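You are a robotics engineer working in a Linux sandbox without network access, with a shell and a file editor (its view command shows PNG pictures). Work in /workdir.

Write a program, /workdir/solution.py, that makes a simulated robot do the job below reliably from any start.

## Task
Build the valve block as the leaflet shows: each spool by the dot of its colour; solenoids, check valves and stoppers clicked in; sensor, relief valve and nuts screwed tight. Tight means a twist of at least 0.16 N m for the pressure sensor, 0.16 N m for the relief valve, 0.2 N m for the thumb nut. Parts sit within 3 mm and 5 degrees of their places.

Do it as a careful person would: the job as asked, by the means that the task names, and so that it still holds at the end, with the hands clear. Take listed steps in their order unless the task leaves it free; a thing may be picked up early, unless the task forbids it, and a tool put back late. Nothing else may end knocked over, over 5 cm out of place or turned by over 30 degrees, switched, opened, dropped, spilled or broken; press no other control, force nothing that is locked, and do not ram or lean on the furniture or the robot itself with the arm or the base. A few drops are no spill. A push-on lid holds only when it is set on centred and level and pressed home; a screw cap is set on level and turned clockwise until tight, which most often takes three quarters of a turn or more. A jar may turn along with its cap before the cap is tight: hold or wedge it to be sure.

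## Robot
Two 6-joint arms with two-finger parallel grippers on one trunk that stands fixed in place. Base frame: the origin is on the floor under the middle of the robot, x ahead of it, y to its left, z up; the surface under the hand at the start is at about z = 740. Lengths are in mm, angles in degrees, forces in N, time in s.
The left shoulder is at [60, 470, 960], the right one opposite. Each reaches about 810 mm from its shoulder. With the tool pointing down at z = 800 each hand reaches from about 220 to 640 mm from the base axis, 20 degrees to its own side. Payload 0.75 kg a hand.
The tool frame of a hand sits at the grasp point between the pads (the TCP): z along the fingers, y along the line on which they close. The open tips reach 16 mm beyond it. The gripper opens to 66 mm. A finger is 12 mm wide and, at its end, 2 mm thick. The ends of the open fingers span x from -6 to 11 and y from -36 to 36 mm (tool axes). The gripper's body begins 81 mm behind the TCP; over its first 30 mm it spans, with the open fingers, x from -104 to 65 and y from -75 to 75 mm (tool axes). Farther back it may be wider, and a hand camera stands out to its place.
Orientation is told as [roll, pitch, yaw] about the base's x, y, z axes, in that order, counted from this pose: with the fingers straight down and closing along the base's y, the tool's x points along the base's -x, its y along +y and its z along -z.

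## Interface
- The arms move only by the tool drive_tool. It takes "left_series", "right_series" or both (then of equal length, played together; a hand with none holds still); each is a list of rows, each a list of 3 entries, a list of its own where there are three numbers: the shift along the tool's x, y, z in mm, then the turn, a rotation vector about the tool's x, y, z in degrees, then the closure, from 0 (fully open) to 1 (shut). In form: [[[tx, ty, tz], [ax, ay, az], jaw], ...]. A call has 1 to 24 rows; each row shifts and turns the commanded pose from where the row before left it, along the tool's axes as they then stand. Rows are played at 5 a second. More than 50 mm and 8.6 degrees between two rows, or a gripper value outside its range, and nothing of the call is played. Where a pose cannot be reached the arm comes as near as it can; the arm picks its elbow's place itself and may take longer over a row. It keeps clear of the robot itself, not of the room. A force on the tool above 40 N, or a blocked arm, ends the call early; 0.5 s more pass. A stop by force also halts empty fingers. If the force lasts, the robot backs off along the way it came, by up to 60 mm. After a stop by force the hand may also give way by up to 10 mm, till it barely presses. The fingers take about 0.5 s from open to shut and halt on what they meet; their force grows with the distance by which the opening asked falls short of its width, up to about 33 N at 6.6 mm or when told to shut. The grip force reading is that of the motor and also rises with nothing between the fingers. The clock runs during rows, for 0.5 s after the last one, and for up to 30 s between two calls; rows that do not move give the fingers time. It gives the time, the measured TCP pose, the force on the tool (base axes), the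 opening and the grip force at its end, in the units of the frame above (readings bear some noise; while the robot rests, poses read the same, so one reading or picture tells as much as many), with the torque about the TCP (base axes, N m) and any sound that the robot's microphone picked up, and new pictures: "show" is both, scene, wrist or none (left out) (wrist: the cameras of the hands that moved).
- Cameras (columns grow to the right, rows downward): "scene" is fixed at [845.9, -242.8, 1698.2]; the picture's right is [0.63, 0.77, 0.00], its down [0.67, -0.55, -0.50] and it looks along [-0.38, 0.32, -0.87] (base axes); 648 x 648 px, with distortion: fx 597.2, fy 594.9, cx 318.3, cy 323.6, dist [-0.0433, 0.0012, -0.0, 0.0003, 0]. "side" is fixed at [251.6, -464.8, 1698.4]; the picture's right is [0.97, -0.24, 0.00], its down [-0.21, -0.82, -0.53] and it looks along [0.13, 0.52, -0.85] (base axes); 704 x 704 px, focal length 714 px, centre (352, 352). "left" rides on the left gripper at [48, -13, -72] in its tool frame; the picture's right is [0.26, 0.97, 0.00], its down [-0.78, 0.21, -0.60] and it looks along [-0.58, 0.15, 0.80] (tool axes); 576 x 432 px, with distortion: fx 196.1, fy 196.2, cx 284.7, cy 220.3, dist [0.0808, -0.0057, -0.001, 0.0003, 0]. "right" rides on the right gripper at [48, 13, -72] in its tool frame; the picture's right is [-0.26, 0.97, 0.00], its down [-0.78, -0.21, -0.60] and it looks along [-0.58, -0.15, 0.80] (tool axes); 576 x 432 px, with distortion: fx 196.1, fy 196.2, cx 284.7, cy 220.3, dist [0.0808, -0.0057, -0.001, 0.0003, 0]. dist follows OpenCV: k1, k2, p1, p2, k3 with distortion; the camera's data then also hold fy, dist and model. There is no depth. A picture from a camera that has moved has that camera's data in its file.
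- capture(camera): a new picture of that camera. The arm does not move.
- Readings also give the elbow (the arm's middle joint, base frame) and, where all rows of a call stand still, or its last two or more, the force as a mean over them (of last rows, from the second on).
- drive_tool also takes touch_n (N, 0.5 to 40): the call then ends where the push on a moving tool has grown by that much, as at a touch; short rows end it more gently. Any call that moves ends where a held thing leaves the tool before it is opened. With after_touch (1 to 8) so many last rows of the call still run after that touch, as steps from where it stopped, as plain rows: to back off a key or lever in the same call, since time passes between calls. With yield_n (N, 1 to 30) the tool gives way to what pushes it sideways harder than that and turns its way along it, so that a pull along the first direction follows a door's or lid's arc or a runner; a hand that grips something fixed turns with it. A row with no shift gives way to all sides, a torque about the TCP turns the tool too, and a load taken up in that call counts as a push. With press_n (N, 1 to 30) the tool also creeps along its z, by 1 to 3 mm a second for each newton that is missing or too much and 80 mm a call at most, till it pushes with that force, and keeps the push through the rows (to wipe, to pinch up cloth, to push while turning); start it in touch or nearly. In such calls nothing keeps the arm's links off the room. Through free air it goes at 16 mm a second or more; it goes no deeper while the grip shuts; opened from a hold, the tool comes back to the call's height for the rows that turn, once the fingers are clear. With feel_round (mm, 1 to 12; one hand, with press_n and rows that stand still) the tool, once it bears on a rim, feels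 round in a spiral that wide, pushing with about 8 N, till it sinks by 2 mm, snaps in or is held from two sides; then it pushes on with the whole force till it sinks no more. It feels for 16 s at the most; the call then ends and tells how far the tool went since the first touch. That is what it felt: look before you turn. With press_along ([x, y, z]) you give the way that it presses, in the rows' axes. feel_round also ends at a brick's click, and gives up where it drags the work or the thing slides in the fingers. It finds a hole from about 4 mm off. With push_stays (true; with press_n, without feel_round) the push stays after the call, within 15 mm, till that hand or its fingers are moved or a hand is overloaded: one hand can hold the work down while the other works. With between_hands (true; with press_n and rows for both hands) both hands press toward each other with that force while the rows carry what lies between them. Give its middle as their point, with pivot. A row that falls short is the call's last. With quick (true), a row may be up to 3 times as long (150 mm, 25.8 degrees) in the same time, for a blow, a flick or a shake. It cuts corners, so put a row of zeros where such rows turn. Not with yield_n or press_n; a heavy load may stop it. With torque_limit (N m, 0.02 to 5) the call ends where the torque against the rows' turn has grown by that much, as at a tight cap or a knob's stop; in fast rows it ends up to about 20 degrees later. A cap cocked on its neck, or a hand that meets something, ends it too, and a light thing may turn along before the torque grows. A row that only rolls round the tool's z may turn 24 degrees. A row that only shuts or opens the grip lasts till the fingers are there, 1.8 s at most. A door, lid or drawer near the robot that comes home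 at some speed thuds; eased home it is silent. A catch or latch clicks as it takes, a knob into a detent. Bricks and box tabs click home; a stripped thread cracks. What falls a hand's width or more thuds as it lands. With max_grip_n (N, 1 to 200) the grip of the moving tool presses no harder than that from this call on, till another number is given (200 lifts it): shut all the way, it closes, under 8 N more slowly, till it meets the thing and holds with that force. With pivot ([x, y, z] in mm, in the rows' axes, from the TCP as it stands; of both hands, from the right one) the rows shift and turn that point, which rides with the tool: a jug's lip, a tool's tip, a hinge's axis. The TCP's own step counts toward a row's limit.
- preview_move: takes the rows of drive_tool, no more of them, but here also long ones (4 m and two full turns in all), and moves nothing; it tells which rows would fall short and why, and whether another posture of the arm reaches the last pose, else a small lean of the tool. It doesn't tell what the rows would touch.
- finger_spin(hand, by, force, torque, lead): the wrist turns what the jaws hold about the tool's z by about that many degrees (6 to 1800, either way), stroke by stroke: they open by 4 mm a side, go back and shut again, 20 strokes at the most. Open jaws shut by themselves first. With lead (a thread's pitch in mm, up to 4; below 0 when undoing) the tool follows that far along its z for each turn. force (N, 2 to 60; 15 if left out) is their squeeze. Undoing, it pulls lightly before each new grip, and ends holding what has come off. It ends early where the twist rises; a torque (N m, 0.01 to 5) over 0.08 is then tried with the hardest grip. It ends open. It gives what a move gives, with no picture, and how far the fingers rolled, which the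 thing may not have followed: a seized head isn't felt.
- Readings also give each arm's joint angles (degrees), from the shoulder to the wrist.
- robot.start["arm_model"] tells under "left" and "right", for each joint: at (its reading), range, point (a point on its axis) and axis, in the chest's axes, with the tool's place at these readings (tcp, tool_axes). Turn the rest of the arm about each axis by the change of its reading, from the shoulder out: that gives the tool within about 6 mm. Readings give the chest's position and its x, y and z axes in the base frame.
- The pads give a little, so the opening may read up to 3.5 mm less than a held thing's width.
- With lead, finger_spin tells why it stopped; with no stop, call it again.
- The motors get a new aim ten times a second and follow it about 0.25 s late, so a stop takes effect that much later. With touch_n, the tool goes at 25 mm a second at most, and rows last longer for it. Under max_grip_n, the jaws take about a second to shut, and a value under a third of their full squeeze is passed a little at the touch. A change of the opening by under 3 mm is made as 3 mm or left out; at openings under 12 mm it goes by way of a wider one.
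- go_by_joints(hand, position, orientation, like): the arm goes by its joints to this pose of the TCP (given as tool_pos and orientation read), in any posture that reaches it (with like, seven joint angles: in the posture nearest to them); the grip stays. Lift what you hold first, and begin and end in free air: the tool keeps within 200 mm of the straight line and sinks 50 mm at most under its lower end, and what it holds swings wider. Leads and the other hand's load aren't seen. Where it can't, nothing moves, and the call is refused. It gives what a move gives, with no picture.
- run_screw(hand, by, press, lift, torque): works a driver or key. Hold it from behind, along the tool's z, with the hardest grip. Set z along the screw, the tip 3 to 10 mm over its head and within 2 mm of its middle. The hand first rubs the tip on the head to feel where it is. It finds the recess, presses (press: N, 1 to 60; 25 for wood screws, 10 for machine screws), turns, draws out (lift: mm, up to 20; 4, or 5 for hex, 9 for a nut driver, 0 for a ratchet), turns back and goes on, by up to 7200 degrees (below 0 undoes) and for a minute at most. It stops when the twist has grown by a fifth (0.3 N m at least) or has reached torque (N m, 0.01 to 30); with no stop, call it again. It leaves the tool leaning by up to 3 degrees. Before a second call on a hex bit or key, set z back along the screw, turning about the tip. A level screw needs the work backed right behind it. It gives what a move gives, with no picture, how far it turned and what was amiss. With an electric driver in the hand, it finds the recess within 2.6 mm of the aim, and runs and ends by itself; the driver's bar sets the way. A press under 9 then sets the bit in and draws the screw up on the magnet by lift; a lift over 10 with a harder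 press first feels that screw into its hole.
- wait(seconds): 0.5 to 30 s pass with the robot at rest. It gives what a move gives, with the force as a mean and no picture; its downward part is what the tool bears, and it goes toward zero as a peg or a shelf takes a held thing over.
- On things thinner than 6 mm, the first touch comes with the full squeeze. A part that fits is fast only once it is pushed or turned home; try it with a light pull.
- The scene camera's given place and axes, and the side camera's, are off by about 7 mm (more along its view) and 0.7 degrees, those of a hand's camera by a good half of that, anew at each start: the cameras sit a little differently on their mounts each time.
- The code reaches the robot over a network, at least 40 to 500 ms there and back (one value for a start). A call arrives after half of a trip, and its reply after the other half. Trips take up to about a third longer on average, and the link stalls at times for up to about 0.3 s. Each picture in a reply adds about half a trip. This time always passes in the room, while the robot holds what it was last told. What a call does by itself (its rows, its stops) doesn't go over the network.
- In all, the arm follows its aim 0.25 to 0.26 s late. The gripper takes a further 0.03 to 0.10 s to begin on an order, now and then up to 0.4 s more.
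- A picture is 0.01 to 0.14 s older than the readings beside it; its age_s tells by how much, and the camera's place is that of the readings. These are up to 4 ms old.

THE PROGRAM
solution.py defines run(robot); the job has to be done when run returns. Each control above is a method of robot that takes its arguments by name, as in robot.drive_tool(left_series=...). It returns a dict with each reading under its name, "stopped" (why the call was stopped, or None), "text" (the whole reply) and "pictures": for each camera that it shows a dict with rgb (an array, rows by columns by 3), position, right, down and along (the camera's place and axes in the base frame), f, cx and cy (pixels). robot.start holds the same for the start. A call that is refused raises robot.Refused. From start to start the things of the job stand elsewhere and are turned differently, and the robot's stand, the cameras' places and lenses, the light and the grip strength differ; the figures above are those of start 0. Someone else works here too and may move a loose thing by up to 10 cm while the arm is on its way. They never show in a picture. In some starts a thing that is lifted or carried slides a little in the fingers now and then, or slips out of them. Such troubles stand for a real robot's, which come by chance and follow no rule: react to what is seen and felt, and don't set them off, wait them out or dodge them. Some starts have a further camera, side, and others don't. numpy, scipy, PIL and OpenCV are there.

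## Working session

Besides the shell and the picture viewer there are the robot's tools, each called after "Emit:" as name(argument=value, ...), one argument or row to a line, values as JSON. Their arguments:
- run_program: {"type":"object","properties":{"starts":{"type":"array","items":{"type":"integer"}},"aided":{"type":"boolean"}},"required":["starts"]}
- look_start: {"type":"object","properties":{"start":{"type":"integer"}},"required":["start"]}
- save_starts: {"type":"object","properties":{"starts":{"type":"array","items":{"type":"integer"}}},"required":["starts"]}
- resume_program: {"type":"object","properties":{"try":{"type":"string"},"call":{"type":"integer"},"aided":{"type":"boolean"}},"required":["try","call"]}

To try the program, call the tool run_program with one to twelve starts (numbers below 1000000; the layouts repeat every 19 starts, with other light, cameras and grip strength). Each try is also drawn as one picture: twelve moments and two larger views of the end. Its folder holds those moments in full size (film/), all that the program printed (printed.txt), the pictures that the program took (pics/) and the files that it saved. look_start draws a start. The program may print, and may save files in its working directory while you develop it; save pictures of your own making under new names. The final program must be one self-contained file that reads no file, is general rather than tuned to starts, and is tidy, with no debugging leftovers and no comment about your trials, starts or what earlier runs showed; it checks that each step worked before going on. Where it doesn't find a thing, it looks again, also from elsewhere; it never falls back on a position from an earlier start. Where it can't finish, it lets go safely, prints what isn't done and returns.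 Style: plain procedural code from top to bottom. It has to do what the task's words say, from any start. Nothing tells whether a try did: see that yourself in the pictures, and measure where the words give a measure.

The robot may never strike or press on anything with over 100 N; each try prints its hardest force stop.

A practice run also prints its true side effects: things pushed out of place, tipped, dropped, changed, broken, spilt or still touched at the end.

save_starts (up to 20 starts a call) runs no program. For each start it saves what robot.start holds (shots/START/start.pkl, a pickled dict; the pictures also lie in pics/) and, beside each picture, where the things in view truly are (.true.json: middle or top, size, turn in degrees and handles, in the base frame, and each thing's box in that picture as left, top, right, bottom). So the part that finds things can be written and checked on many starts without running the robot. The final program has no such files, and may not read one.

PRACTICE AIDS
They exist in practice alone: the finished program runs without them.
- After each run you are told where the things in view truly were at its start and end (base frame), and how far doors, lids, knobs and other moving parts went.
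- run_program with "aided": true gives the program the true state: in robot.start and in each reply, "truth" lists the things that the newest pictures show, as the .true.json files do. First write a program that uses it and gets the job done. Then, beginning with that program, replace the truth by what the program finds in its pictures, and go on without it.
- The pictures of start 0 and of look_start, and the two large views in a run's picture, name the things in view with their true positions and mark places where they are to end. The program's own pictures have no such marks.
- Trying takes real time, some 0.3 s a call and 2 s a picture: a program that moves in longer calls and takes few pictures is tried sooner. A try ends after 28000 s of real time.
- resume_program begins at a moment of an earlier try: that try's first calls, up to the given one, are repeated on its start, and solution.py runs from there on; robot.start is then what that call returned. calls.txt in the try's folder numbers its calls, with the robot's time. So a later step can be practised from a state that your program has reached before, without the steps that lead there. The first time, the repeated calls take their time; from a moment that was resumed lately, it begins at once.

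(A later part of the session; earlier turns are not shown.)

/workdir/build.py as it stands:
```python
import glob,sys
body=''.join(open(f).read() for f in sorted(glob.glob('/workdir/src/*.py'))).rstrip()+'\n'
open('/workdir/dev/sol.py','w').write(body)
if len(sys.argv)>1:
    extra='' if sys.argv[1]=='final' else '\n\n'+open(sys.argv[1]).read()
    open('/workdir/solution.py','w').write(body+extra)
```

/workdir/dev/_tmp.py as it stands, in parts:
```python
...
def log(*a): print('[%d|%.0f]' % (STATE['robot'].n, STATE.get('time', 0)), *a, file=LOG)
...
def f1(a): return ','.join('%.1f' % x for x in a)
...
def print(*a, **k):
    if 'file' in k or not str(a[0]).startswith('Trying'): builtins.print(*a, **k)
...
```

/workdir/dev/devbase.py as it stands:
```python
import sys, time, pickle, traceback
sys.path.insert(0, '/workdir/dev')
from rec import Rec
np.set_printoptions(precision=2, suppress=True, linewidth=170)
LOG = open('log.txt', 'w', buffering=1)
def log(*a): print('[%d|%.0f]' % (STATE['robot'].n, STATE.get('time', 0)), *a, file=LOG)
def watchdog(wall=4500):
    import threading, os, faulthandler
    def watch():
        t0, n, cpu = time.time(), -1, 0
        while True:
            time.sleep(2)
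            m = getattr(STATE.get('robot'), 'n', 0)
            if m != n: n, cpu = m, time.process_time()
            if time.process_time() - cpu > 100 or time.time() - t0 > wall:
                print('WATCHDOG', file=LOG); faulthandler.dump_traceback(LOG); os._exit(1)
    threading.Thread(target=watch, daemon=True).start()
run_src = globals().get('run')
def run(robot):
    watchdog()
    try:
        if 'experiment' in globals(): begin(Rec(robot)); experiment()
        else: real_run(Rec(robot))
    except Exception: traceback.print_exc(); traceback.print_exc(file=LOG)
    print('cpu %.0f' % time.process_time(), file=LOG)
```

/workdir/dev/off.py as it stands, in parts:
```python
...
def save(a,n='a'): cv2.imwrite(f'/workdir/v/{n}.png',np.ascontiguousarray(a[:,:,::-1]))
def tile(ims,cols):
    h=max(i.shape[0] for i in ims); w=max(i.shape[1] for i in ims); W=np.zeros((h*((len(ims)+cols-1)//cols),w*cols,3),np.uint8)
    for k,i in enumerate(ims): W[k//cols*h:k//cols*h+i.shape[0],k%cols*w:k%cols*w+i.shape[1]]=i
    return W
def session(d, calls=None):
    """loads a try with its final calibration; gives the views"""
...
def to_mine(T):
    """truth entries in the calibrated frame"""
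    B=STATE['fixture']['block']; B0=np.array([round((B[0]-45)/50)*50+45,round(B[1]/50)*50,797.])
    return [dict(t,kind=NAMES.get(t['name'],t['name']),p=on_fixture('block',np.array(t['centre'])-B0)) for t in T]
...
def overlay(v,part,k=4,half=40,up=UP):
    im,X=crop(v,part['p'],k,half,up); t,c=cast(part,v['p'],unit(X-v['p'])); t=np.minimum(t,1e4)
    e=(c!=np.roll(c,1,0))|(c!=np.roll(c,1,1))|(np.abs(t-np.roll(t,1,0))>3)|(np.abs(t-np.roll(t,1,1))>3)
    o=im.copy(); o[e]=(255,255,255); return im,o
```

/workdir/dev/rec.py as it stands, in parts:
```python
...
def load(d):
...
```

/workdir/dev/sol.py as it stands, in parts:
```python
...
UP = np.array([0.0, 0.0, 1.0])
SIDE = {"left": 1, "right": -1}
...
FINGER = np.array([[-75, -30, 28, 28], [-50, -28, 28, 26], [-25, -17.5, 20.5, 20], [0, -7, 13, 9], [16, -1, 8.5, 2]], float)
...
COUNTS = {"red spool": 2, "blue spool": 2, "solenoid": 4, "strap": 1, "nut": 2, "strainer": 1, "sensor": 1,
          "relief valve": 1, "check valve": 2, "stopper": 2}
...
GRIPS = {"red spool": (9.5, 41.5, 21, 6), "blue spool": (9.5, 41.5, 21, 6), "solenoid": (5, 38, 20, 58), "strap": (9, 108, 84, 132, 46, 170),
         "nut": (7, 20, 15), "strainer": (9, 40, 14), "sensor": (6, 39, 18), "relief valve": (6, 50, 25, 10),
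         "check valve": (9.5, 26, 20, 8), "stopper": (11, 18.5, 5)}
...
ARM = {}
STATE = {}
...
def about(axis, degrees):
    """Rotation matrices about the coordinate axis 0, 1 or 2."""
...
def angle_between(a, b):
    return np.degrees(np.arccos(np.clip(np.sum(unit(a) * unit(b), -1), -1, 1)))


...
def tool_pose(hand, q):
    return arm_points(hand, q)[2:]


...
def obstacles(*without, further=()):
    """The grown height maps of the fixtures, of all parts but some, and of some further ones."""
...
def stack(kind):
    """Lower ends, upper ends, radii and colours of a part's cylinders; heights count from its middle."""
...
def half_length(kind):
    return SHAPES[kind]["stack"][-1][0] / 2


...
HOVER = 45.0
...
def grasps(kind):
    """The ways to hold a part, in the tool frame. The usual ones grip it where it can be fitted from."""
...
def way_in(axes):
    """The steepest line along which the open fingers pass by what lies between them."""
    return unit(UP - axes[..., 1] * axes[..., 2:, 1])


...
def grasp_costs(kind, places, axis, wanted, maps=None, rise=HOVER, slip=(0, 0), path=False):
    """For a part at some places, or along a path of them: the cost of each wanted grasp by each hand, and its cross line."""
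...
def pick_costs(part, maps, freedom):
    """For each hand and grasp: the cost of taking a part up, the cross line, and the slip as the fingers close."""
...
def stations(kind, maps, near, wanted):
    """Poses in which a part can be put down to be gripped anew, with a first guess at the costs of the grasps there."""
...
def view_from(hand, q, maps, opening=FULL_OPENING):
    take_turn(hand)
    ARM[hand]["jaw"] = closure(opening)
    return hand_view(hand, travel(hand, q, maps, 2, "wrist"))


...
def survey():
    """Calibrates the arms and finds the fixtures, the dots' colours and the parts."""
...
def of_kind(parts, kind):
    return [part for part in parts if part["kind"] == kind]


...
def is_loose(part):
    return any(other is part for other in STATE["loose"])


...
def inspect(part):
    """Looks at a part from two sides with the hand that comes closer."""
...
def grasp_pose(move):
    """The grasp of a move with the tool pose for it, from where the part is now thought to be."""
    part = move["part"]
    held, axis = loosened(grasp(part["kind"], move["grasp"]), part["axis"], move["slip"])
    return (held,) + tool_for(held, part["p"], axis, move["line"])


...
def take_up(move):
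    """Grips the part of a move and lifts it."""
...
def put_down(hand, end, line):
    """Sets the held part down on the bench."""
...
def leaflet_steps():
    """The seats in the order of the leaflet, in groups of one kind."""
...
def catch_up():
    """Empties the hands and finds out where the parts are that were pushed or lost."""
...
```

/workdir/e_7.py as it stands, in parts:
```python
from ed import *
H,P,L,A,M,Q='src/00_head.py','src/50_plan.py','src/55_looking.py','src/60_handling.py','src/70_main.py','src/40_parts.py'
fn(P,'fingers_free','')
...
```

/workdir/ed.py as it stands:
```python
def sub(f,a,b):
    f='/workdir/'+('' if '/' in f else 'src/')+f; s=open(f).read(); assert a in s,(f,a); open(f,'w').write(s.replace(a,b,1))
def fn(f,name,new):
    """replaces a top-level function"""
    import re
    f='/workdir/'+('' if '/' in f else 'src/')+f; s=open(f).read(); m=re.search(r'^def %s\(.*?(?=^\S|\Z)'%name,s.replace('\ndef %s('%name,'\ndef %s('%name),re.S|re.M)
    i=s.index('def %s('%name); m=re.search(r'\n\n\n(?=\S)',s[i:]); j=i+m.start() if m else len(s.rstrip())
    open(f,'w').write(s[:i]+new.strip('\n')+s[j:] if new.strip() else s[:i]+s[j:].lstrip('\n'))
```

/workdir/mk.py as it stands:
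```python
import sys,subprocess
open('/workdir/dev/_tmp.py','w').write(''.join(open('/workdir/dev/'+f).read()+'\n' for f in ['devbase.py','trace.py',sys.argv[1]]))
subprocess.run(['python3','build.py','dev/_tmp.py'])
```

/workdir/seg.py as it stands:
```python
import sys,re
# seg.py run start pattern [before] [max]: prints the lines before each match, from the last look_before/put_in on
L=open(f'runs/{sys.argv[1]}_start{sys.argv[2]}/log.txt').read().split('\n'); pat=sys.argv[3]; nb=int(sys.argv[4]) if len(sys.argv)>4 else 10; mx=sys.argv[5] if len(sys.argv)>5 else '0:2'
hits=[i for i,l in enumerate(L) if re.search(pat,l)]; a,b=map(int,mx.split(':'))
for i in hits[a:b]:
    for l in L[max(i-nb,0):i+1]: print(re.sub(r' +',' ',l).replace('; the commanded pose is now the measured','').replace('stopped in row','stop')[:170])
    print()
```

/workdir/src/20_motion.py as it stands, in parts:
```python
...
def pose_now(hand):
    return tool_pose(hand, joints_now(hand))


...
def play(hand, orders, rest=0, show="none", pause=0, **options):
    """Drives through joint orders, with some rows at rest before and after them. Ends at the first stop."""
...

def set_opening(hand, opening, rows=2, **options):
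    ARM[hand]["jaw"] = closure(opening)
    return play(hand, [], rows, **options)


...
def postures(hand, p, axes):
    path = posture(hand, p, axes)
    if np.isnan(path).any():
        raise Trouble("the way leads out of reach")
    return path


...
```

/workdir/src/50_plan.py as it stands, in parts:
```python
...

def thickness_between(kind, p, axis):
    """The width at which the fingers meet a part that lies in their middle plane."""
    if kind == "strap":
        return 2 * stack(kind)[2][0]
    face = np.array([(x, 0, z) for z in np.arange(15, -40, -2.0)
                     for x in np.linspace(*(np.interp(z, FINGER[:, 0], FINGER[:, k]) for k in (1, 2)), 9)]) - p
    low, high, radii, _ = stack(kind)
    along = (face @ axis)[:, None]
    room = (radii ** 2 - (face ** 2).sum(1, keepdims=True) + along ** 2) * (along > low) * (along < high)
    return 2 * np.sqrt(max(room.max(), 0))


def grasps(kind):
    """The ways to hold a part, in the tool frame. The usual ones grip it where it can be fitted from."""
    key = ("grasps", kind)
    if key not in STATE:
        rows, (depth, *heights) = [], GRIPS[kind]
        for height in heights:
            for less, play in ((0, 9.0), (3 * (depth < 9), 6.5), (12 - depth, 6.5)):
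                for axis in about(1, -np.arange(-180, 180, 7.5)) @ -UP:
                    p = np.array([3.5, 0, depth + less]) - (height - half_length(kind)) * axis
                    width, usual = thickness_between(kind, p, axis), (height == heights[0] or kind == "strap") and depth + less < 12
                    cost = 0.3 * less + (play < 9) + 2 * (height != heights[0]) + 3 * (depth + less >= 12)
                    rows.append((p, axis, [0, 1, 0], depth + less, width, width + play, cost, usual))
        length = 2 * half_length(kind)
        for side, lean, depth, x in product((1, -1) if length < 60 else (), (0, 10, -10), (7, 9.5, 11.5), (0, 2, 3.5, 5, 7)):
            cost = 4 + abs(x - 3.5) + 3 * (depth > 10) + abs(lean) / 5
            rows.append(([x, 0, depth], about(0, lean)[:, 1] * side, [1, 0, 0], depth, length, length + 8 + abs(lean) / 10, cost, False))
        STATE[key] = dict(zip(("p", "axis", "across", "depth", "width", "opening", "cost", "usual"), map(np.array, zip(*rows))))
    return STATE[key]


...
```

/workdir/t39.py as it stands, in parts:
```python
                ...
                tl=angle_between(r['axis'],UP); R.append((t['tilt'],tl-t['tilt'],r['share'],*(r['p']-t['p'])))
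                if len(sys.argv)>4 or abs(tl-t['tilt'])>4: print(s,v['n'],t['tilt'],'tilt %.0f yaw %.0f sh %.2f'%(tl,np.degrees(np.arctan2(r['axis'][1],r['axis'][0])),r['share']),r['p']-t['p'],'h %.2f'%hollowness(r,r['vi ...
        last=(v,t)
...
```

```bash
cd /workdir && cat > t65.py <<'EOF'
import sys; sys.path.insert(0,'dev')
from off import *
ims=[]
for d,ns in (('runs/023_start18',[613,641,740,839,915]),('runs/023_start11',[588,662,682])):
    V,L=session(d,ns)
    for v in V:
        h=v['note'].get('held')
        if not h or v['camera'] not in SIDE: continue
        hand=v['camera']; p,A=tool_pose(hand,v['read'][hand]+ARM[hand]['error'][:6])
        part={'kind':h['kind'],'p':p+A@h['p'],'axis':A@h['axis']}
        im,o=overlay(v,part,5,28,-A[:,2]); cv2.putText(o,str(v['n']),(4,16),0,0.5,(255,255,0)); ims.append(np.clip(o*1.5,0,255).astype(np.uint8))
save(tile(ims,4))
EOF
python3 t65.py
```

```text
(no output)
```

View /workdir/v/a.png

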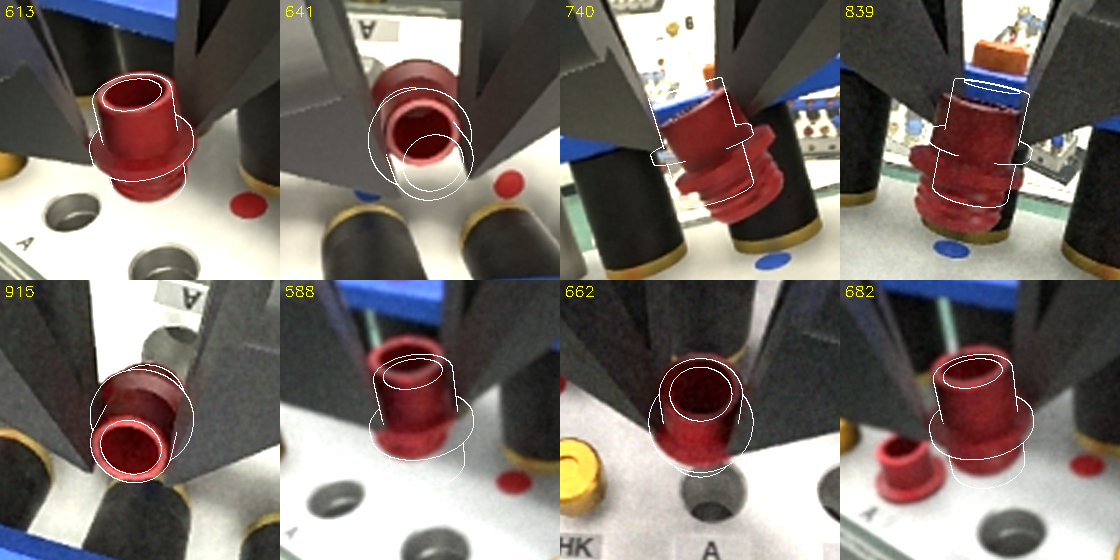

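```bash
cd /workdir && cat > t66.py <<'EOF'
# collects the pictures of held parts over their seats, with the true offset in the tool frame
import sys; sys.path.insert(0,'dev')
from off import *
def one(d):
    L=load(d); ns=[]; mode=None
    for e in L:
        if 'put_in' in e['note']: mode='in'
        if 'put_down' in e['note']: mode='down'
        if e['note'].get('held') and e['rep']['pictures'] and mode and not e['rep']['stopped']: ns.append(e['n']); mode=None
    V,L=session(d,ns); out=[]; E={e['n']:e for e in L}
    for v in V:
        h=v['note']['held']; hand=v['camera']; p,A=tool_pose(hand,v['read'][hand]+ARM[hand]['error'][:6]); c=p+A@h['p']
        T=[t for t in to_mine(v['truth'] or []) if t['kind']==h['kind'] and np.linalg.norm(t['p']-c)<25]
        if v['width'][hand]<2.5: continue
        t=min(T,key=lambda t:np.linalg.norm(t['p']-c)) if T else None
        out.append((d,v['n'],h['kind'],A.T@(t['p']-c) if t else None,(t['tilt']-angle_between(A@h['axis'],UP)) if t else None,np.degrees(np.arctan2(h['axis'][0],-h['axis'][2])),c[2]))
    return out
if __name__=='__main__':
    from multiprocessing import Pool
    D=[d for a in sys.argv[1:] for d in sorted(glob.glob('runs/'+a))]
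    with Pool(2) as P: R=sum(P.map(one,D,1),[])
    pickle.dump(R,open('held.pkl','wb')); print(len(R))
    for k in COUNTS:
        e=np.array([r[3] for r in R if r[2]==k and r[3] is not None]).reshape(-1,3); n=np.linalg.norm(e[:,[0,2]],axis=1)
        print(k,sum(r[2]==k for r in R),len(e),'med',np.median(n).round(1) if len(e) else '', '>3:',(n>3).sum())
    for r in R:
        if r[3] is not None and np.linalg.norm(r[3][[0,2]])>3.5: print(r[0][5:],r[1],r[2],r[3],'dt %.0f b%.0f'%(r[4],r[5]))
EOF
python3 t66.py '021_*' '022_*' '023_*'
```

```text
671
red spool 64 64 med 0.9 >3: 5
blue spool 74 74 med 1.3 >3: 8
solenoid 166 166 med 1.7 >3: 13
strap 26 26 med 1.9 >3: 1
nut 68 68 med 1.0 >3: 2
strainer 29 29 med 1.0 >3: 1
sensor 33 4 med 1.2 >3: 0
relief valve 31 0 med  >3: 0
check valve 116 116 med 1.6 >3: 30
stopper 64 64 med 1.4 >3: 19
021_start0 351 nut [-3.46  0.15  3.31] dt 1 b60
021_start0 540 check valve [10.78  0.79 -4.06] dt 8 b52
021_start0 566 check valve [-10.52  -0.57  -9.85] dt -9 b-45
021_start0 655 check valve [0.88 0.17 6.61] dt 4 b45
021_start0 702 check valve [  9.17   1.82 -11.82] dt 24 b53
021_start0 734 check valve [-12.03  -0.94  -6.5 ] dt -10 b-52
021_start0 797 stopper [ 4.15  0.8  -0.46] dt 2 b-45
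021_start0 813 stopper [ 5.53  0.36 -3.19] dt 16 b-45
021_start0 873 stopper [ 8.33 -0.1  -3.32] dt 18 b-45
021_start0 882 stopper [ 8.67  0.29 -4.49] dt 21 b-45
021_start12 48 red spool [ 1.32 -0.46 -3.66] dt 3 b-0
021_start12 532 check valve [11.34 -0.26 -3.66] dt 11 b60
021_start12 606 check valve [-7.59 -0.62 -7.85] dt -3 b-45
021_start12 715 check valve [-3.82 -0.32  6.75] dt -1 b-30
021_start13 71 blue spool [-0.82  0.87 -4.06] dt 1 b-15
021_start13 191 solenoid [ 1.6  -0.09 -3.86] dt -0 b-22
021_start13 640 check valve [ 1.03 -0.67  4.54] dt -3 b37
021_start13 668 check valve [-0.97  0.71  3.45] dt -1 b-45
021_start13 747 check valve [  5.14  -0.03 -10.13] dt 66 b-23
021_start13 758 check valve [  4.36  -1.62 -13.63] dt 78 b-23
021_start13 775 check valve [-11.26  -0.15  -7.29] dt 94 b-22
021_start13 786 check valve [-12.05   2.17  -7.81] dt 65 b-22
021_start13 819 stopper [ 5.55 -0.05  1.88] dt 10 b7
021_start13 835 stopper [ 5.25 -0.56  4.51] dt 6 b7
021_start16 555 check valve [ 6.99 -0.02 -6.04] dt 6 b45
021_start16 635 check valve [1.16 0.32 8.29] dt 5 b-45
021_start2 83 blue spool [ 1.17 -0.22 -3.56] dt 9 b-23
021_start2 192 solenoid [ 3.07  0.96 -2.43] dt 2 b-45
021_start2 212 solenoid [2.12 0.92 3.98] dt 1 b60
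021_start2 582 check valve [-11.23   1.04  -5.01] dt -11 b-60
021_start2 597 check valve [ 2.55  1.1  -3.4 ] dt 1 b-75
021_start6 568 check valve [-1.56  1.14  4.45] dt -1 b60
022_start1 75 red spool [ 0.03  0.84 -4.56] dt 2 b23
022_start10 545 check valve [-7.23 -1.39  0.1 ] dt -3 b180
022_start10 560 check valve [ 3.43 -0.01 -0.88] dt 1 b-45
022_start3 245 solenoid [-5.35  0.46 -3.78] dt 28 b-0
022_start3 346 solenoid [ 8.63  0.5  -0.34] dt 112 b45
022_start3 471 solenoid [-5.04  0.38  7.56] dt 1 b45
022_start7 112 blue spool [ 1.28  0.29 -3.72] dt 19 b-30
022_start9 667 stopper [-3.02  0.12  1.85] dt 4 b-30
022_start9 678 stopper [-5.36  0.36  2.01] dt 8 b-30
023_start0 368 nut [-13.91  -1.01  13.88] dt 0 b-135
023_start0 437 strainer [-0.79 -0.63  3.48] dt 1 b-97
023_start11 588 stopper [-4.55  0.89  3.56] dt 8 b-30
023_start11 648 stopper [-3.87 -0.55  2.1 ] dt 2 b-30
023_start13 40 red spool [-0.71  0.4  -3.96] dt 1 b-0
023_start13 70 blue spool [-0.6   0.75 -3.63] dt 2 b-15
023_start13 144 solenoid [-0.43  0.21  3.61] dt 5 b52
023_start13 200 solenoid [ 3.17 -1.04 -1.62] dt -1 b-90
023_start13 499 check valve [-3.93 -1.27 -0.21] dt -1 b97
023_start18 641 stopper [-7.99 -2.02  1.26] dt 9 b52
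023_start18 705 stopper [-5.75 -0.2  -9.52] dt 64 b52
023_start18 740 stopper [ 6.8  -1.77 -2.73] dt 15 b-60
023_start18 808 stopper [  5.34  -0.4  -11.1 ] dt 50 b-60
023_start18 839 stopper [ 8.15  0.06 -5.8 ] dt 4 b-52
023_start18 898 stopper [  8.95   0.09 -14.97] dt 43 b-52
023_start4 93 red spool [-4.82  0.04  0.16] dt 12 b53
023_start4 493 check valve [-1.06  0.07  6.99] dt 1 b-0
023_start7 94 solenoid [ 6.04  1.07 -2.43] dt -1 b-142
023_start7 260 solenoid [3.2  0.95 2.94] dt 0 b-45
```

```bash
cd /workdir && cat > dev/e30.py <<'EOF'
def experiment():
    survey(); STATE['seats']=sum(leaflet_steps(),[]); random=np.random.default_rng(1); _set=set_opening; mode=[0]
    def closing(hand,opening,rows=2,**o):
        if opening>0: return _set(hand,opening,rows,**o)
        if mode[0]==1: _set(hand,0,5,max_grip_n=7); return _set(hand,0,3,max_grip_n=200,show='wrist')
        if mode[0]==2: _set(hand,17,3); return _set(hand,0,3,show='wrist')
        if mode[0]==3: return _set(hand,0,5,max_grip_n=18,show='wrist')
        return _set(hand,0,3,max_grip_n=200,show='wrist')
    globals()['set_opening']=closing
    for k in range(17):
        try:
            catch_up(); mode[0]=k%4
            part=min(of_kind(STATE['loose'],'stopper'),key=lambda p:abs(p['axis'][2])+np.linalg.norm(p['p'][:2]-[380,-330])/1000); part['failed']=0
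            inspect(part)
            if not is_loose(part): continue
            T=grasps('stopper'); beta=np.degrees(np.arctan2(T['axis'][:,0],-T['axis'][:,2]))
            c,lines,slips=pick_costs(part,obstacles(part),1); c=c+100*(np.abs(np.abs(beta)-52)>9)
            h,i=np.unravel_index(c.argmin(),c.shape); hand=list(SIDE)[h]
            move={'part':part,'hand':hand,'grasp':i,'slip':np.zeros(2),'line':lines[h,i],'cost':c[h,i],'to seat':False,'end':part}
            held,p,axes=grasp_pose(move); view_from(hand,postures(hand,p+way_in(axes)*HOVER,axes),obstacles())
            log('MODE',mode[0]); take_up(move); H=ARM[hand]['held']; play(hand,[],1,show='wrist')
            P,A=pose_now(hand); t=min([t for t in STATE['truth'] if t[0]=='stopper'],key=lambda t:np.linalg.norm(t[1]-P))
            print('mode',mode[0],'b%.0f'%beta[i],'tilt %.0f'%angle_between(part['axis'],UP),t[2],'w%.1f'%ARM[hand]['width'],f1(A.T@(t[1]-P)-H['p']))
            H['p']=A.T@(t[1]-P)*[1,0,1]
            poses,costs=stations('stopper',obstacles(),np.array([350,-380.]),np.arange(len(beta))==i)
            costs=costs[:,h,i]+random.random(len(poses))+np.array([100*q['axis'][2]+np.linalg.norm(q['p'][:2]-[380,-380])/100 for q in poses])
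            end=poses[costs.argmin()]; line=grasp_costs('stopper',end['p'][None],end['axis'],np.arange(len(beta))==i,obstacles())[1][0,h,i]
            put_down(hand,end,line)
        except Trouble as e: print('trouble',e)
EOF
python3 mk.py e30.py
```

```text
(no output)
```

Emit:
run_program(
  starts=[6,18],
  aided=true,
)

```text
start 6: the program ran to its end; ended at 663 s after 277 calls; force stops 0; side effects: vb plug0 on the floor; picture: runs/024_start6/film.png
truly, at the start (base frame, mm): red spool middle [353.0, 356.0, 764.0], turned -17.0 degrees; blue spool middle [372.0, 556.0, 764.0], turned -135.0 degrees; red spool middle [388.0, 295.0, 764.0], turned -86.0 degrees; blue spool middle [361.0, 409.0, 764.0], turned 171.0 degrees; oil strainer middle [590.0, -241.0, 763.0], turned 7.0 degrees; retaining strap middle [320.0, 100.0, 758.0], turned -90.0 degrees; shift solenoid middle [367.0, 231.0, 754.0], turned 88.0 degrees; shift solenoid middle [581.0, 360.0, 754.0], turned -48.0 degrees; shift solenoid middle [584.0, 302.0, 754.0], turned -31.0 degrees; shift solenoid middle [314.0, 284.0, 754.0], turned 77.0 degrees; check valve middle [458.0, -130.0, 759.0], turned -90.0 degrees; port stopper middle [338.0, -223.0, 751.0], turned -70.0 degrees; thumb nut middle [396.0, -126.0, 753.0], turned -20.0 degrees; check valve middle [416.0, -214.0, 748.0], turned -135.0 degrees; port stopper middle [702.0, -274.0, 751.0], turned -106.0 degrees; thumb nut middle [555.0, -338.0, 753.0], turned 18.0 degrees
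truly, at the end (base frame, mm): red spool middle [353.0, 356.0, 764.0], turned -17.0 degrees; blue spool middle [372.0, 556.0, 764.0], turned -135.0 degrees; red spool middle [388.0, 295.0, 764.0], turned -86.0 degrees; blue spool middle [361.0, 409.0, 764.0], turned 171.0 degrees; oil strainer middle [590.0, -241.0, 763.0], turned 7.0 degrees; retaining strap middle [320.0, 100.0, 758.0], turned -90.0 degrees; shift solenoid middle [367.0, 231.0, 754.0], turned 88.0 degrees; shift solenoid middle [581.0, 360.0, 754.0], turned -48.0 degrees; shift solenoid middle [584.0, 302.0, 754.0], turned -31.0 degrees; shift solenoid middle [314.0, 284.0, 754.0], turned 77.0 degrees; check valve middle [458.0, -130.0, 759.0], turned -90.0 degrees; port stopper middle [-211.0, -683.0, 10.0], turned -19.0 degrees; thumb nut middle [396.0, -126.0, 753.0], turned -20.0 degrees; check valve middle [416.0, -214.0, 748.0], turned -135.0 degrees; port stopper middle [391.0, -351.0, 751.0], turned 120.0 degrees; thumb nut middle [555.0, -338.0, 753.0], turned 18.0 degrees
trouble the fingers missed the stopper
mode 2 b-60 tilt 90 106 w19.2 0.9,0.1,0.1
mode 3 b112 tilt 108 107 w18.6 0.8,-0.1,-1.6
mode 0 b-60 tilt 90 93 w13.6 1.4,0.1,1.3
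mode 1 b-60 tilt 90 91 w13.6 2.3,-0.2,0.2
mode 2 b-60 tilt 90 91 w13.6 1.6,-0.6,0.4
mode 3 b-60 tilt 90 94 w14.0 1.3,0.2,0.0
mode 0 b-60 tilt 90 93 w13.6 0.8,0.1,0.4
mode 1 b-60 tilt 90 90 w13.6 0.8,-0.6,-0.3
trouble the fingers missed the stopper
mode 0 b-45 tilt 0 4 w19.4 -0.9,-0.5,0.1
trouble the arm was stopped on its way: out of reach
mode 1 b45 tilt 0 0 w19.4 0.5,-0.8,0.0
mode 2 b-60 tilt 90 72 w13.2 6.3,1.4,3.1
mode 3 b-60 tilt 70 73 w19.6 1.0,0.2,-0.3
mode 0 b-60 tilt 90 92 w13.6 1.5,-0.2,0.4

start 18: the program ran to its end; ended at 662 s after 265 calls; force stops 0; side effects: none; picture: runs/024_start18/film.png
truly, at the start (base frame, mm): red spool middle [424.0, 386.0, 764.0], turned -100.0 degrees; blue spool middle [353.0, 355.0, 764.0], turned 9.0 degrees; red spool middle [368.0, 274.0, 764.0], turned -62.0 degrees; blue spool middle [460.0, 404.0, 768.0], turned -90.0 degrees; oil strainer middle [472.0, -364.0, 763.0], turned 60.0 degrees; retaining strap middle [320.0, 100.0, 758.0], turned -90.0 degrees; shift solenoid middle [386.0, 548.0, 754.0], turned -52.0 degrees; shift solenoid middle [625.0, 357.0, 754.0], turned -79.0 degrees; shift solenoid middle [572.0, 145.0, 754.0], turned -14.0 degrees; shift solenoid middle [583.0, -1.0, 754.0], turned -64.0 degrees; check valve middle [350.0, -43.0, 748.0], turned 71.0 degrees; port stopper middle [263.0, -215.0, 751.0], turned -160.0 degrees; thumb nut middle [372.0, -175.0, 753.0], turned 147.0 degrees; check valve middle [458.0, -178.0, 759.0], turned -90.0 degrees; port stopper middle [431.0, -333.0, 750.0], turned 48.0 degrees; thumb nut middle [604.0, -197.0, 753.0], turned -176.0 degrees
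truly, at the end (base frame, mm): red spool middle [424.0, 386.0, 764.0], turned -100.0 degrees; blue spool middle [353.0, 355.0, 764.0], turned 9.0 degrees; red spool middle [368.0, 274.0, 764.0], turned -62.0 degrees; blue spool middle [460.0, 404.0, 768.0], turned -90.0 degrees; oil strainer middle [501.0, -361.0, 749.0], turned 94.0 degrees; retaining strap middle [320.0, 100.0, 758.0], turned -90.0 degrees; shift solenoid middle [386.0, 548.0, 754.0], turned -52.0 degrees; shift solenoid middle [625.0, 357.0, 754.0], turned -79.0 degrees; shift solenoid middle [572.0, 145.0, 754.0], turned -14.0 degrees; shift solenoid middle [583.0, -1.0, 754.0], turned -64.0 degrees; check valve middle [350.0, -43.0, 748.0], turned 71.0 degrees; port stopper middle [263.0, -215.0, 751.0], turned -160.0 degrees; thumb nut middle [372.0, -175.0, 753.0], turned 147.0 degrees; check valve middle [458.0, -178.0, 759.0], turned -90.0 degrees; port stopper middle [420.0, -389.0, 750.0], turned -163.0 degrees; thumb nut middle [604.0, -197.0, 753.0], turned -176.0 degrees
mode 0 b-60 tilt 103 108 w13.6 2.1,-1.6,0.3
mode 1 b-60 tilt 90 107 w13.6 0.6,0.9,-0.2
mode 2 b-112 tilt 111 106 w17.8 1.5,1.4,-0.6
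mode 3 b112 tilt 114 98 w18.2 -0.3,1.2,-1.3
mode 0 b60 tilt 68 72 w19.2 1.9,0.3,0.2
mode 1 b60 tilt 103 107 w13.6 -0.3,-0.7,-0.5
mode 2 b-60 tilt 90 73 w13.6 3.5,0.9,0.9
mode 3 b-60 tilt 67 73 w14.3 5.2,3.1,0.4
mode 0 b-60 tilt 105 107 w19.2 0.6,1.3,0.4
mode 1 b-60 tilt 90 90 w13.6 1.6,1.1,0.1
mode 2 b-60 tilt 90 104 w13.6 1.9,1.6,1.0
trouble the fingers missed the stopper
mode 1 b60 tilt 71 74 w13.6 -4.0,0.5,1.0
mode 2 b-60 tilt 90 92 w13.6 6.8,1.3,3.5
mode 3 b-60 tilt 79 90 w13.6 1.2,0.9,0.2
mode 0 b-105 tilt 108 106 w17.5 1.5,1.2,-0.3
```

```bash
cd /workdir && python3 seg.py 024 6 'fingers missed' 12 0:2; python3 seg.py 024 18 'fingers missed' 11 0:1;  python3 seg.py 024 6 'out of reach' 8 0:1
```

```text
[34|148] . r 13 -80.0,-386.6,-13.1 m 1.4,0.7,1.5 F -1,-1,0 T0.05 w66.0 PIC 
[35|152] . r 16 -107.9,-293.5,29.7 m -0.8,0.4,0.9 F -2,-2,0 T0.01 w66.0 PIC 
[35|152] review [2] <stopper 335,-228,751 t0 y0 sh0.60>
[35|152] measure <stopper 335,-228,751 t0 y0 sh0.65 sn1.06> 2 e 0.2,0.4,0.0 t0 y-70
[36|157] . r 17 -108.6,-311.7,11.7 m -0.5,0.6,-0.0 F -3,-3,0 T0.01 w66.0 PIC 
[36|157] MODE 0
[36|157] take_up <right stopper 335,-228,751 b45 cost 0/2 -> table 335,-228,751>
[37|159] . r 6 -107.9,-312.3,-16.0 m 0.2,-0.0,0.2 F -1,-2,1 T0.05 w34.0 
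[38|161] . r 5 -108.4,-312.9,-33.4 m -0.3,-0.6,-0.2 F -2,-2,1 T0.01 w34.0 
[39|162] . r 3 -108.2,-312.0,-33.9 m -0.2,0.3,-0.7 F -1,-2,0 T0.06 w0.0 PIC 
[40|163] . r 2 -108.1,-311.9,-34.2 m -0.1,0.4,-1.1 F -1,-1,1 T0.01 w34.0 
[41|165] . r 6 -107.2,-312.4,10.0 m 1.0,-0.4,-0.7 F 3,2,-1 T-0.02 w34.0 
[41|165] TROUBLE the fingers missed the stopper

[166|420] . r 16 -70.9,-423.9,28.2 m -0.1,0.3,-0.3 F 2,1,-2 T0.05 w65.8 PIC 
[166|420] review [2] <stopper 386,-355,750 t90 y0 sh0.60>
[166|420] measure <stopper 387,-355,750 t81 y-1 sh0.57 sn1.09> 2 e -0.7,0.6,-0.2 t90 y92
[167|423] . r 10 -45.3,-450.0,9.4 m 0.1,-1.0,1.0 F -3,-0,-0 T-0.03 w65.8 PIC 
[167|423] MODE 2
[167|423] take_up <right stopper 387,-355,750 b-60 cost 0/1 -> table 387,-355,750>
[168|426] . r 6 -44.7,-449.6,-19.4 m 0.6,-0.6,0.2 F 0,-0,1 T0.03 w33.8 
[169|428] . r 5 -47.3,-450.0,-37.4 m -1.6,-0.8,-0.7 F -1,-0,0 T-0.03 w33.8 
[170|429] . r 3 -47.1,-450.3,-38.0 m -1.4,-1.1,-1.3 F -2,-1,1 T-0.03 w16.8 
[171|430] . r 3 -46.8,-449.7,-38.2 m -1.0,-0.6,-1.4 F -2,-1,1 T0.00 w0.0 thud PIC 
[172|432] . r 2 -46.2,-449.1,-38.1 m -0.5,0.1,-1.4 F -2,0,1 T-0.05 w34.0 thud 
[173|433] . r 6 -46.4,-449.5,5.3 m -0.1,-0.7,-1.6 F -0,-1,-2 T0.02 w34.0 
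[173|433] TROUBLE the fingers missed the stopper

[198|508] measure <stopper 415,-383,750 t90 y-20 sh0.44 sn1.09> 2 e -0.4,-0.3,-0.5 t107 y49
[198|508] measure <strainer 475,-361,757 t0 y0 sh-0.38 sn0.81> 2 e 28.1,1.6,-8.6 t90 y94
[198|508] measure <strainer 505,-360,749 t90 y4 sh0.30 sn0.87> 1 e -1.6,0.9,-0.5 t90 y94
[199|513] . r 12 -15.7,-490.1,6.9 m -0.0,0.2,0.6 F -4,-1,1 T-0.08 w65.8 PIC 
[199|513] MODE 3
[199|513] take_up <right stopper 415,-383,750 b-60 cost 0/1 -> table 415,-383,750>
[200|515] . r 6 -16.2,-489.9,-20.8 m -0.6,0.4,0.9 F -2,0,0 T0.00 w33.9 
[201|517] . r 5 -16.2,-490.1,-38.5 m -0.6,0.2,0.2 F -3,-1,1 T0.03 w33.9 
[202|520] . r 5 -14.3,-489.2,-39.9 m 1.3,1.2,-1.3 F 0,-1,-0 T0.01 w0.0 PIC 
[203|521] . r 2 -14.9,-489.7,-39.5 m 0.7,0.7,-0.9 F -3,0,0 T-0.03 w33.9 
[204|523] . r 6 -13.6,-490.0,6.1 m 1.4,-0.2,0.6 F 2,-1,-2 T0.03 w33.9 
[204|523] TROUBLE the fingers missed the stopper

[205|523] . r 1 246.5,-380.8,15.0 m -0.0,-0.2,0.3 F 4,0,-2 T-0.02 w19.4 PIC e 0.8,0.0,0.6 t4 y-108
[205|523] put_down right <stopper 344,-383,750 t90 y30> 0.3,-0.6,0.8
[206|527] . r 24 -38.9,-427.1,52.8 m 48.9,46.1,57.5 F -0,-1,0 T-0.12 w19.4 SHORT PIC e -1.1,-0.7,0.2 t60 y-31
[207|528] . r 0 -38.8,-427.1,53.1 m 49.0,46.1,57.9 F -1,0,0 T-0.02 w19.4 e -1.2,-0.8,-0.1 t60 y-31
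[208|529] . r 9 -40.3,-427.7,52.0 m 47.5,45.5,56.8 F 3,-0,-0 T-0.12 w19.4 SHORT PIC e -1.6,-0.1,-0.1 t60 y-31
[209|530] . r 0 -40.3,-427.7,52.4 m 47.5,45.5,57.1 F -1,-0,-1 T0.01 w19.4 e -1.7,-0.1,-0.5 t60 y-31
[210|531] . r 6 -35.4,-420.6,55.5 m -9.8,-12.5,-14.2 F -5,-0,1 T-0.18 w19.4 SHORT e -1.6,-0.3,-0.3 t59 y-31
[211|532] . r 0 -35.2,-420.5,55.3 m -9.7,-12.3,-14.4 F 1,-0,1 T-0.01 w19.4 e -0.8,-0.5,-0.1 t59 y-31
[211|532] TROUBLE the arm was stopped on its way: out of reach
```

```bash
cd /workdir && cat > t63.py <<'EOF'
import sys; sys.path.insert(0,'dev')
from off import *
V,L=session('runs/024_start6',[])
E={e['n']:e for e in L}
for n in (205,206,208,210,212,213):
    r=E[n]['rep']; print(n,r['right_joint angles'],[l for l in r['text'].split('\n') if 'short' in l][:1])
EOF
python3 t63.py | cut -c1-500; grep -c SHORT runs/02[123]*/log.txt | grep -v ':0'
```

```text
205 [11.0, 50.4, 0.0, 69.5, 48.3, 23.5, -65.8] []
206 [8.9, 58.9, 0.0, 64.3, 33.1, 124.6, -97.8] ['right hand out of reach, approached as far as the arm can: row 17 (row 17: joint 5 at its end (1 is at the shoulder); short by 8.0 mm and 4.0 degrees)']
208 [8.9, 58.9, 0.0, 64.7, 32.9, 124.6, -98.3] ['right hand out of reach, approached as far as the arm can: row 1 (row 1: joint 5 at its end (1 is at the shoulder); short by 11.0 mm and 5.0 degrees)']
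210 [9.5, 58.9, 0.0, 63.0, 33.9, 124.6, -96.9] ['right hand out of reach, approached as far as the arm can: row 4 (row 4: joint 5 at its end (1 is at the shoulder); short by 5.0 mm and 0.0 degrees)']
212 [48.2, 48.1, 0.0, 74.9, 43.6, 77.0, -129.0] []
213 [48.2, 52.2, 0.0, 74.3, 44.2, 74.3, -131.4] []
runs/021_start6/log.txt:1
runs/022_start10/log.txt:1
```

```bash
cd /workdir && cat > p1.py <<'EOF'
from ed import *
fn('50_plan.py','thickness_between','''def firm_grip(kind, height, depth, axis):
    """A part's middle in the tool frame and the width at which the fingers meet it, when it is gripped at about some height.

    The grip moves along the part till no finger's edge bears on a step, which would squeeze it out. Gives how far it moved, too.
    """
    p = np.array([3.5, 0, depth]) - (height - half_length(kind)) * axis
    if kind == "strap":
        return p, 2 * stack(kind)[2][0], 0
    face = np.array([(x, 0, z) for z in np.arange(16, -30, -1.5)
                     for x in np.linspace(*(np.interp(z, FINGER[:, 0], FINGER[:, k]) for k in (1, 2)), 9)]) - p
    low, high, radii, _ = stack(kind)
    along, shifts = (face @ axis)[:, None], np.arange(-9, 9.1, 0.5)[:, None, None]
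    room = (radii ** 2 - (face ** 2).sum(1, keepdims=True) + along ** 2) * (along + shifts > low) * (along + shifts < high)
    widths = 2 * np.sqrt(np.maximum(room.max((1, 2)), 0))
    firm = (ndimage.maximum_filter1d(widths, 11) - ndimage.minimum_filter1d(widths, 11) < 2.5) & (ndimage.minimum_filter1d(widths, 19) > 0)
    moved = np.where(firm & (np.abs(shifts.ravel()) < 4.6), np.abs(shifts.ravel() - 0.1), 12 + np.abs(shifts.ravel()))
    k = moved.argmin()
    return p - shifts[k, 0] * axis, widths[k], moved[k]
''')
sub('50_plan.py','''                    p = np.array([3.5, 0, depth + less]) - (height - half_length(kind)) * axis
                    width, usual = thickness_between(kind, p, axis), (height == heights[0] or kind == "strap") and depth + less < 12
                    cost = 0.3 * less + (play < 9) + 2 * (height != heights[0]) + 3 * (depth + less >= 12)
''','''                    p, width, moved = firm_grip(kind, height, depth + less, axis)
                    usual = height == heights[0] and depth + less < 12 or kind == "strap"
                    cost = 0.3 * less + (play < 9) + 2 * (height != heights[0]) + 3 * (depth + less >= 12) + 0.5 * max(moved - 1, 0)
''')
EOF
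python3 p1.py && python3 build.py && cat > t67.py <<'EOF'
import sys; sys.path.insert(0,'dev')
from off import *
import time
for k in COUNTS:
    if k in('strap','blue spool'): continue
    t=time.time(); grasps(k); print(k,'%.1fs'%(time.time()-t))
    for h in GRIPS[k][1:]:
        row=[]
        for b in (0,15,30,45,60,75,90,120,150,180):
            ax=about(1,-b)@-UP; p,w,m=firm_grip(k,h,GRIPS[k][0],ax); hh=(np.array([3.5,0,GRIPS[k][0]])-p)@ax+half_length(k)
            row.append('%4.1f/%4.1f%s'%(hh,w,'!' if m>11 else ' '))
        print('  %4.1f'%h,' '.join(row))
EOF
python3 t67.py
```

```text
red spool 0.5s
  41.5 41.5/13.0  41.5/13.0  41.5/13.0  41.5/13.0  41.5/13.0  41.5/13.0  41.5/13.0  41.5/13.5  41.5/16.0  41.5/15.9 
  21.0 21.0/16.0  21.0/16.0  21.0/16.0  21.0/16.0  21.0/16.0  21.0/16.0  21.0/16.0  21.0/16.0  21.0/16.0  21.0/16.0 
   6.0  6.0/16.0   6.0/16.0   6.0/16.0   6.0/16.0   6.0/16.0   6.0/16.0   6.0/16.0   6.0/16.0   6.0/16.0   6.0/16.0 
solenoid 0.5s
  38.0 38.0/28.0  38.0/28.0  38.0/28.0  38.0/28.0  38.0/28.0  38.0/28.0  38.0/28.0  38.0/28.0  38.0/28.0  38.0/28.0 
  20.0 20.0/28.0  20.0/28.0  20.0/28.0  20.0/28.0  20.0/28.0  20.0/28.0  20.0/28.0  20.0/28.0  20.0/28.0  20.0/28.0 
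  58.0 57.0/28.0  58.0/28.0  58.0/28.0  57.0/28.0  55.5/28.0  61.0/16.0  57.0/28.0  58.0/28.0  58.0/28.0  58.0/28.0 
nut 0.3s
  20.0 20.0/26.0  20.0/26.0  20.0/26.0  20.0/26.0  20.0/26.0  20.0/26.0  20.0/26.0  20.0/26.0  20.0/26.0  20.0/26.0 
  15.0 15.0/26.0  15.0/26.0  15.0/26.0  15.0/26.0  15.0/26.0  15.0/26.0  15.0/26.0  15.0/26.0  15.0/26.0  15.0/26.0 
strainer 0.4s
  40.0 40.0/ 9.0  40.0/ 9.0  40.0/ 9.0  40.0/ 9.0  40.0/ 9.0  40.0/ 9.0  40.0/ 8.9  37.5/17.6  40.0/17.9  40.0/17.9 
  14.0 14.0/18.0  14.0/18.0  14.0/18.0  14.0/18.0  14.0/18.0  14.0/18.0  16.0/18.0  14.0/18.0  14.0/18.0  14.0/17.2 
sensor 0.3s
  39.0 39.0/24.0  39.0/24.0  39.0/24.0  39.0/24.0  39.0/24.0  39.0/24.0  39.0/24.0  39.0/24.0  39.0/25.0  39.0/24.8 
  18.0 18.0/25.0  18.0/25.0  18.0/25.0  18.0/25.0  18.0/25.0  18.0/25.0  18.0/25.0  18.0/25.0  18.0/25.0  18.0/25.0 
relief valve 0.5s
  50.0 50.0/27.0  50.0/27.0  50.0/27.0  50.0/27.0  50.0/27.0  50.0/27.0  50.0/27.0  50.0/27.0  50.0/27.0  50.0/27.0 
  25.0 25.0/26.9  25.0/27.0  25.0/27.0  25.0/27.0  27.5/26.3  25.0/20.0  25.0/20.0  25.0/20.0  25.0/20.0  25.0/20.0 
  10.0 10.0/26.7  10.0/27.0  10.0/27.0   9.0/20.3  10.0/20.0  11.5/20.0   7.5/12.0   8.0/12.0  11.5/20.0   7.5/12.0 
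check valve 0.5s
  26.0 26.0/16.6  26.0/16.6  26.0/16.6  26.0/16.6  26.0/16.6  26.0/16.6  26.0/16.6  26.0/16.6  26.0/16.6  26.0/16.6 
  20.0 20.0/16.6  20.0/16.6  20.0/16.6  20.0/16.6  20.0/16.6  20.0/16.6  20.0/16.6  20.0/16.6  20.0/16.6  20.0/16.6 
   8.0  8.0/16.6   8.0/16.6   8.0/16.6   8.0/16.6   8.0/16.6  11.0/16.6   7.5/10.4   7.5/10.4   7.0/10.4   8.0/10.4 
stopper 0.3s
  18.5 19.0/15.0  20.0/15.0  20.5/15.0  21.0/15.0  20.5/15.0  20.5/15.0  16.5/20.8  18.5/20.8  18.5/20.8  18.5/20.8 
   5.0  5.0/20.8   5.0/20.8   5.0/20.7   5.0/20.8   5.0/20.8   5.0/20.8   5.0/20.8   5.5/20.8   5.5/20.8   7.0/20.8 
```

```bash
cd /workdir && python3 seg.py 023 7 'pop' 7 0:1; grep -E "^\[(39[89]|40[0-3])\|" runs/023_start7/log.txt | sed -E 's/ +/ /g' | cut -c1-140; python3 seg.py 023 18 'pop' 7 0:1; grep -E "^\[(22[5-8])\|" runs/023_start18/log.txt | sed -E 's/ +/ /g' | cut -c1-140; python3 - <<'EOF'
import sys; sys.path.insert(0,'/workdir/dev')
from rec import load
for d,ns in (('023_start7',[397]),('023_start18',[224]),('023_start0',[251,273])):
    for e in load('/workdir/runs/'+d):
        if e['n'] in ns: print(d,e['n'],[l for l in e['rep']['text'].split('\n') if 'heard' in l])
EOF
```

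```text
[390|1163] . l 6 21.5,99.2,72.7 m -0.1,0.3,-1.0 F -5,4,0 T0.04 w24.8 e 0.0,0.0,0.5 t0 y-175
[391|1167] . l 7 17.5,94.6,71.3 m -1.3,-0.9,-2.4 F -4,4,0 T-0.02 w33.8 e 0.0,0.0,0.5 t0 y-175
[392|1169] . l 6 21.8,99.5,71.1 m 0.1,0.7,-2.2 F -6,4,-1 T0.01 w24.8 e 0.0,0.0,-0.1 t0 y69
[393|1171] . l 7 16.1,93.9,71.5 m -2.7,-1.5,-1.9 F -2,4,0 T-0.04 w33.8 e 0.0,0.0,-0.1 t0 y69
[394|1176] . l 16 21.7,101.2,70.7 m 0.0,2.4,-2.3 F -6,4,-0 T0.05 w24.8 e 0.0,0.0,0.3 t0 y-47
[395|1179] . l 7 16.3,94.6,70.5 m -2.4,-0.8,-2.4 F -3,4,-0 T-0.01 w33.8 e 0.0,0.0,0.3 t0 y-44
[396|1184] . l 16 21.9,101.1,70.2 m 0.3,2.3,-2.6 F -6,4,-1 T0.06 w25.2 e 0.0,0.0,-0.5 t0 y-157
[397|1186] . l 7 16.6,93.8,71.2 m -2.1,-1.7,-1.6 F -4,5,0 T0.03 w33.1 pop e 0.0,0.0,-0.5 t0 y-156

[398|1189] . l 16 17.4,98.5,71.6 m -4.2,-0.3,-1.2 F -0,1,-3 T-0.22 w24.8 stopped in row 7 (left hand): the torque grew by the amount asked; 
[399|1190] . l 0 17.5,98.4,72.1 m -4.2,-0.4,-0.7 F 0,0,-5 T-0.04 w24.6 e 0.0,0.0,-0.5 t0 y172
[400|1193] . l 3 16.8,94.7,70.5 m -1.9,-0.8,-2.2 F -4,4,-0 T0.01 w33.6 e 0.0,0.0,-0.5 t0 y172
[401|1194] . l 16 18.7,96.6,71.2 m -3.0,-2.2,-1.6 F -2,2,-3 T-0.16 w24.9 stopped in row 5 (left hand): the torque grew by the amount asked; 
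[402|1196] . l 0 18.7,96.6,71.2 m -2.9,-2.2,-1.6 F -0,-0,-2 T0.19 w24.8 e 0.0,0.0,-0.5 t0 y170
[403|1197] . l 2 18.7,96.1,71.3 m -0.0,-0.6,0.0 F 2,-3,1 T-0.01 w33.8 e 0.0,0.0,-0.5 t0 y170
[219|673] lead_in left solenoid 467.9,38.2,840.8
[219|673] find_hole left solenoid 467.9,38.2,840.8
[220|675] . l 6 21.7,-63.3,58.8 m -0.6,0.4,-1.3 F 0,0,-0 T0.01 w26.9 e 0.6,0.6,-1.7 t1 y-141
[221|677] . l 4 21.1,-63.3,47.8 m -1.2,0.3,-1.3 F -0,1,0 T0.03 w26.9 e 0.3,0.6,-1.7 t1 y-142
[221|677] = find_hole 467.9,38.2,840.8 
[222|678] . l 4 21.7,-64.0,40.3 m -0.6,-0.4,2.1 F 1,0,2 T0.05 w26.9 e 0.5,0.4,-2.1 t0 y-142
[223|680] . l 3 22.1,-64.4,37.4 m -0.4,-0.7,4.0 F -4,4,17 T0.29 w26.9 e 0.2,0.9,-1.3 t1 y-142
[224|681] . l 3 22.2,-64.2,36.2 m -0.3,-0.4,2.6 F -3,3,24 T-0.04 w26.9 pop, snap e 0.1,0.7,-1.2 t0 y-141

[225|682] . l 2 21.9,-64.3,36.4 m -0.4,-0.1,0.2 F -0,2,3 T0.13 w26.9 e 0.4,0.9,-1.3 t0 y-142
[226|683] . l 2 21.8,-64.4,36.8 m -0.4,-0.2,0.6 F 1,-1,-0 T0.06 w36.0 e 0.5,0.9,-1.8 t0 y-142
[227|686] . l 7 23.4,-63.7,80.0 m 1.6,0.5,-1.9 F -0,0,-2 T-0.03 w36.0 PIC e 0.0,0.0,0.0 t0 y-142
[227|686] = do_step True 
[227|686] do_step [<strap 468,102,841 t90 y90>]
[227|686] best_move [<strap 321,101,759 t90 y90 sh0.74>] [<strap 468,102,841 t90 y90>]
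[227|686] = best_move <left strap 321,101,759 b90 cost 0/0 -> seat 468,102,841> 
[227|686] look_before <left strap 321,101,759 b90 cost 0/0 -> seat 468,102,841>
[228|687] . l 0 23.5,-63.8,80.7 m 1.7,0.4,-1.2 F 2,-0,0 T0.00 w36.0 e 0.0,0.0,0.0 t0 y-142
023_start7 397 ['heard: pop']
023_start18 224 ['heard: pop, snap']
023_start0 251 ['heard: pop']
023_start0 273 ['heard: pop, snap']
```

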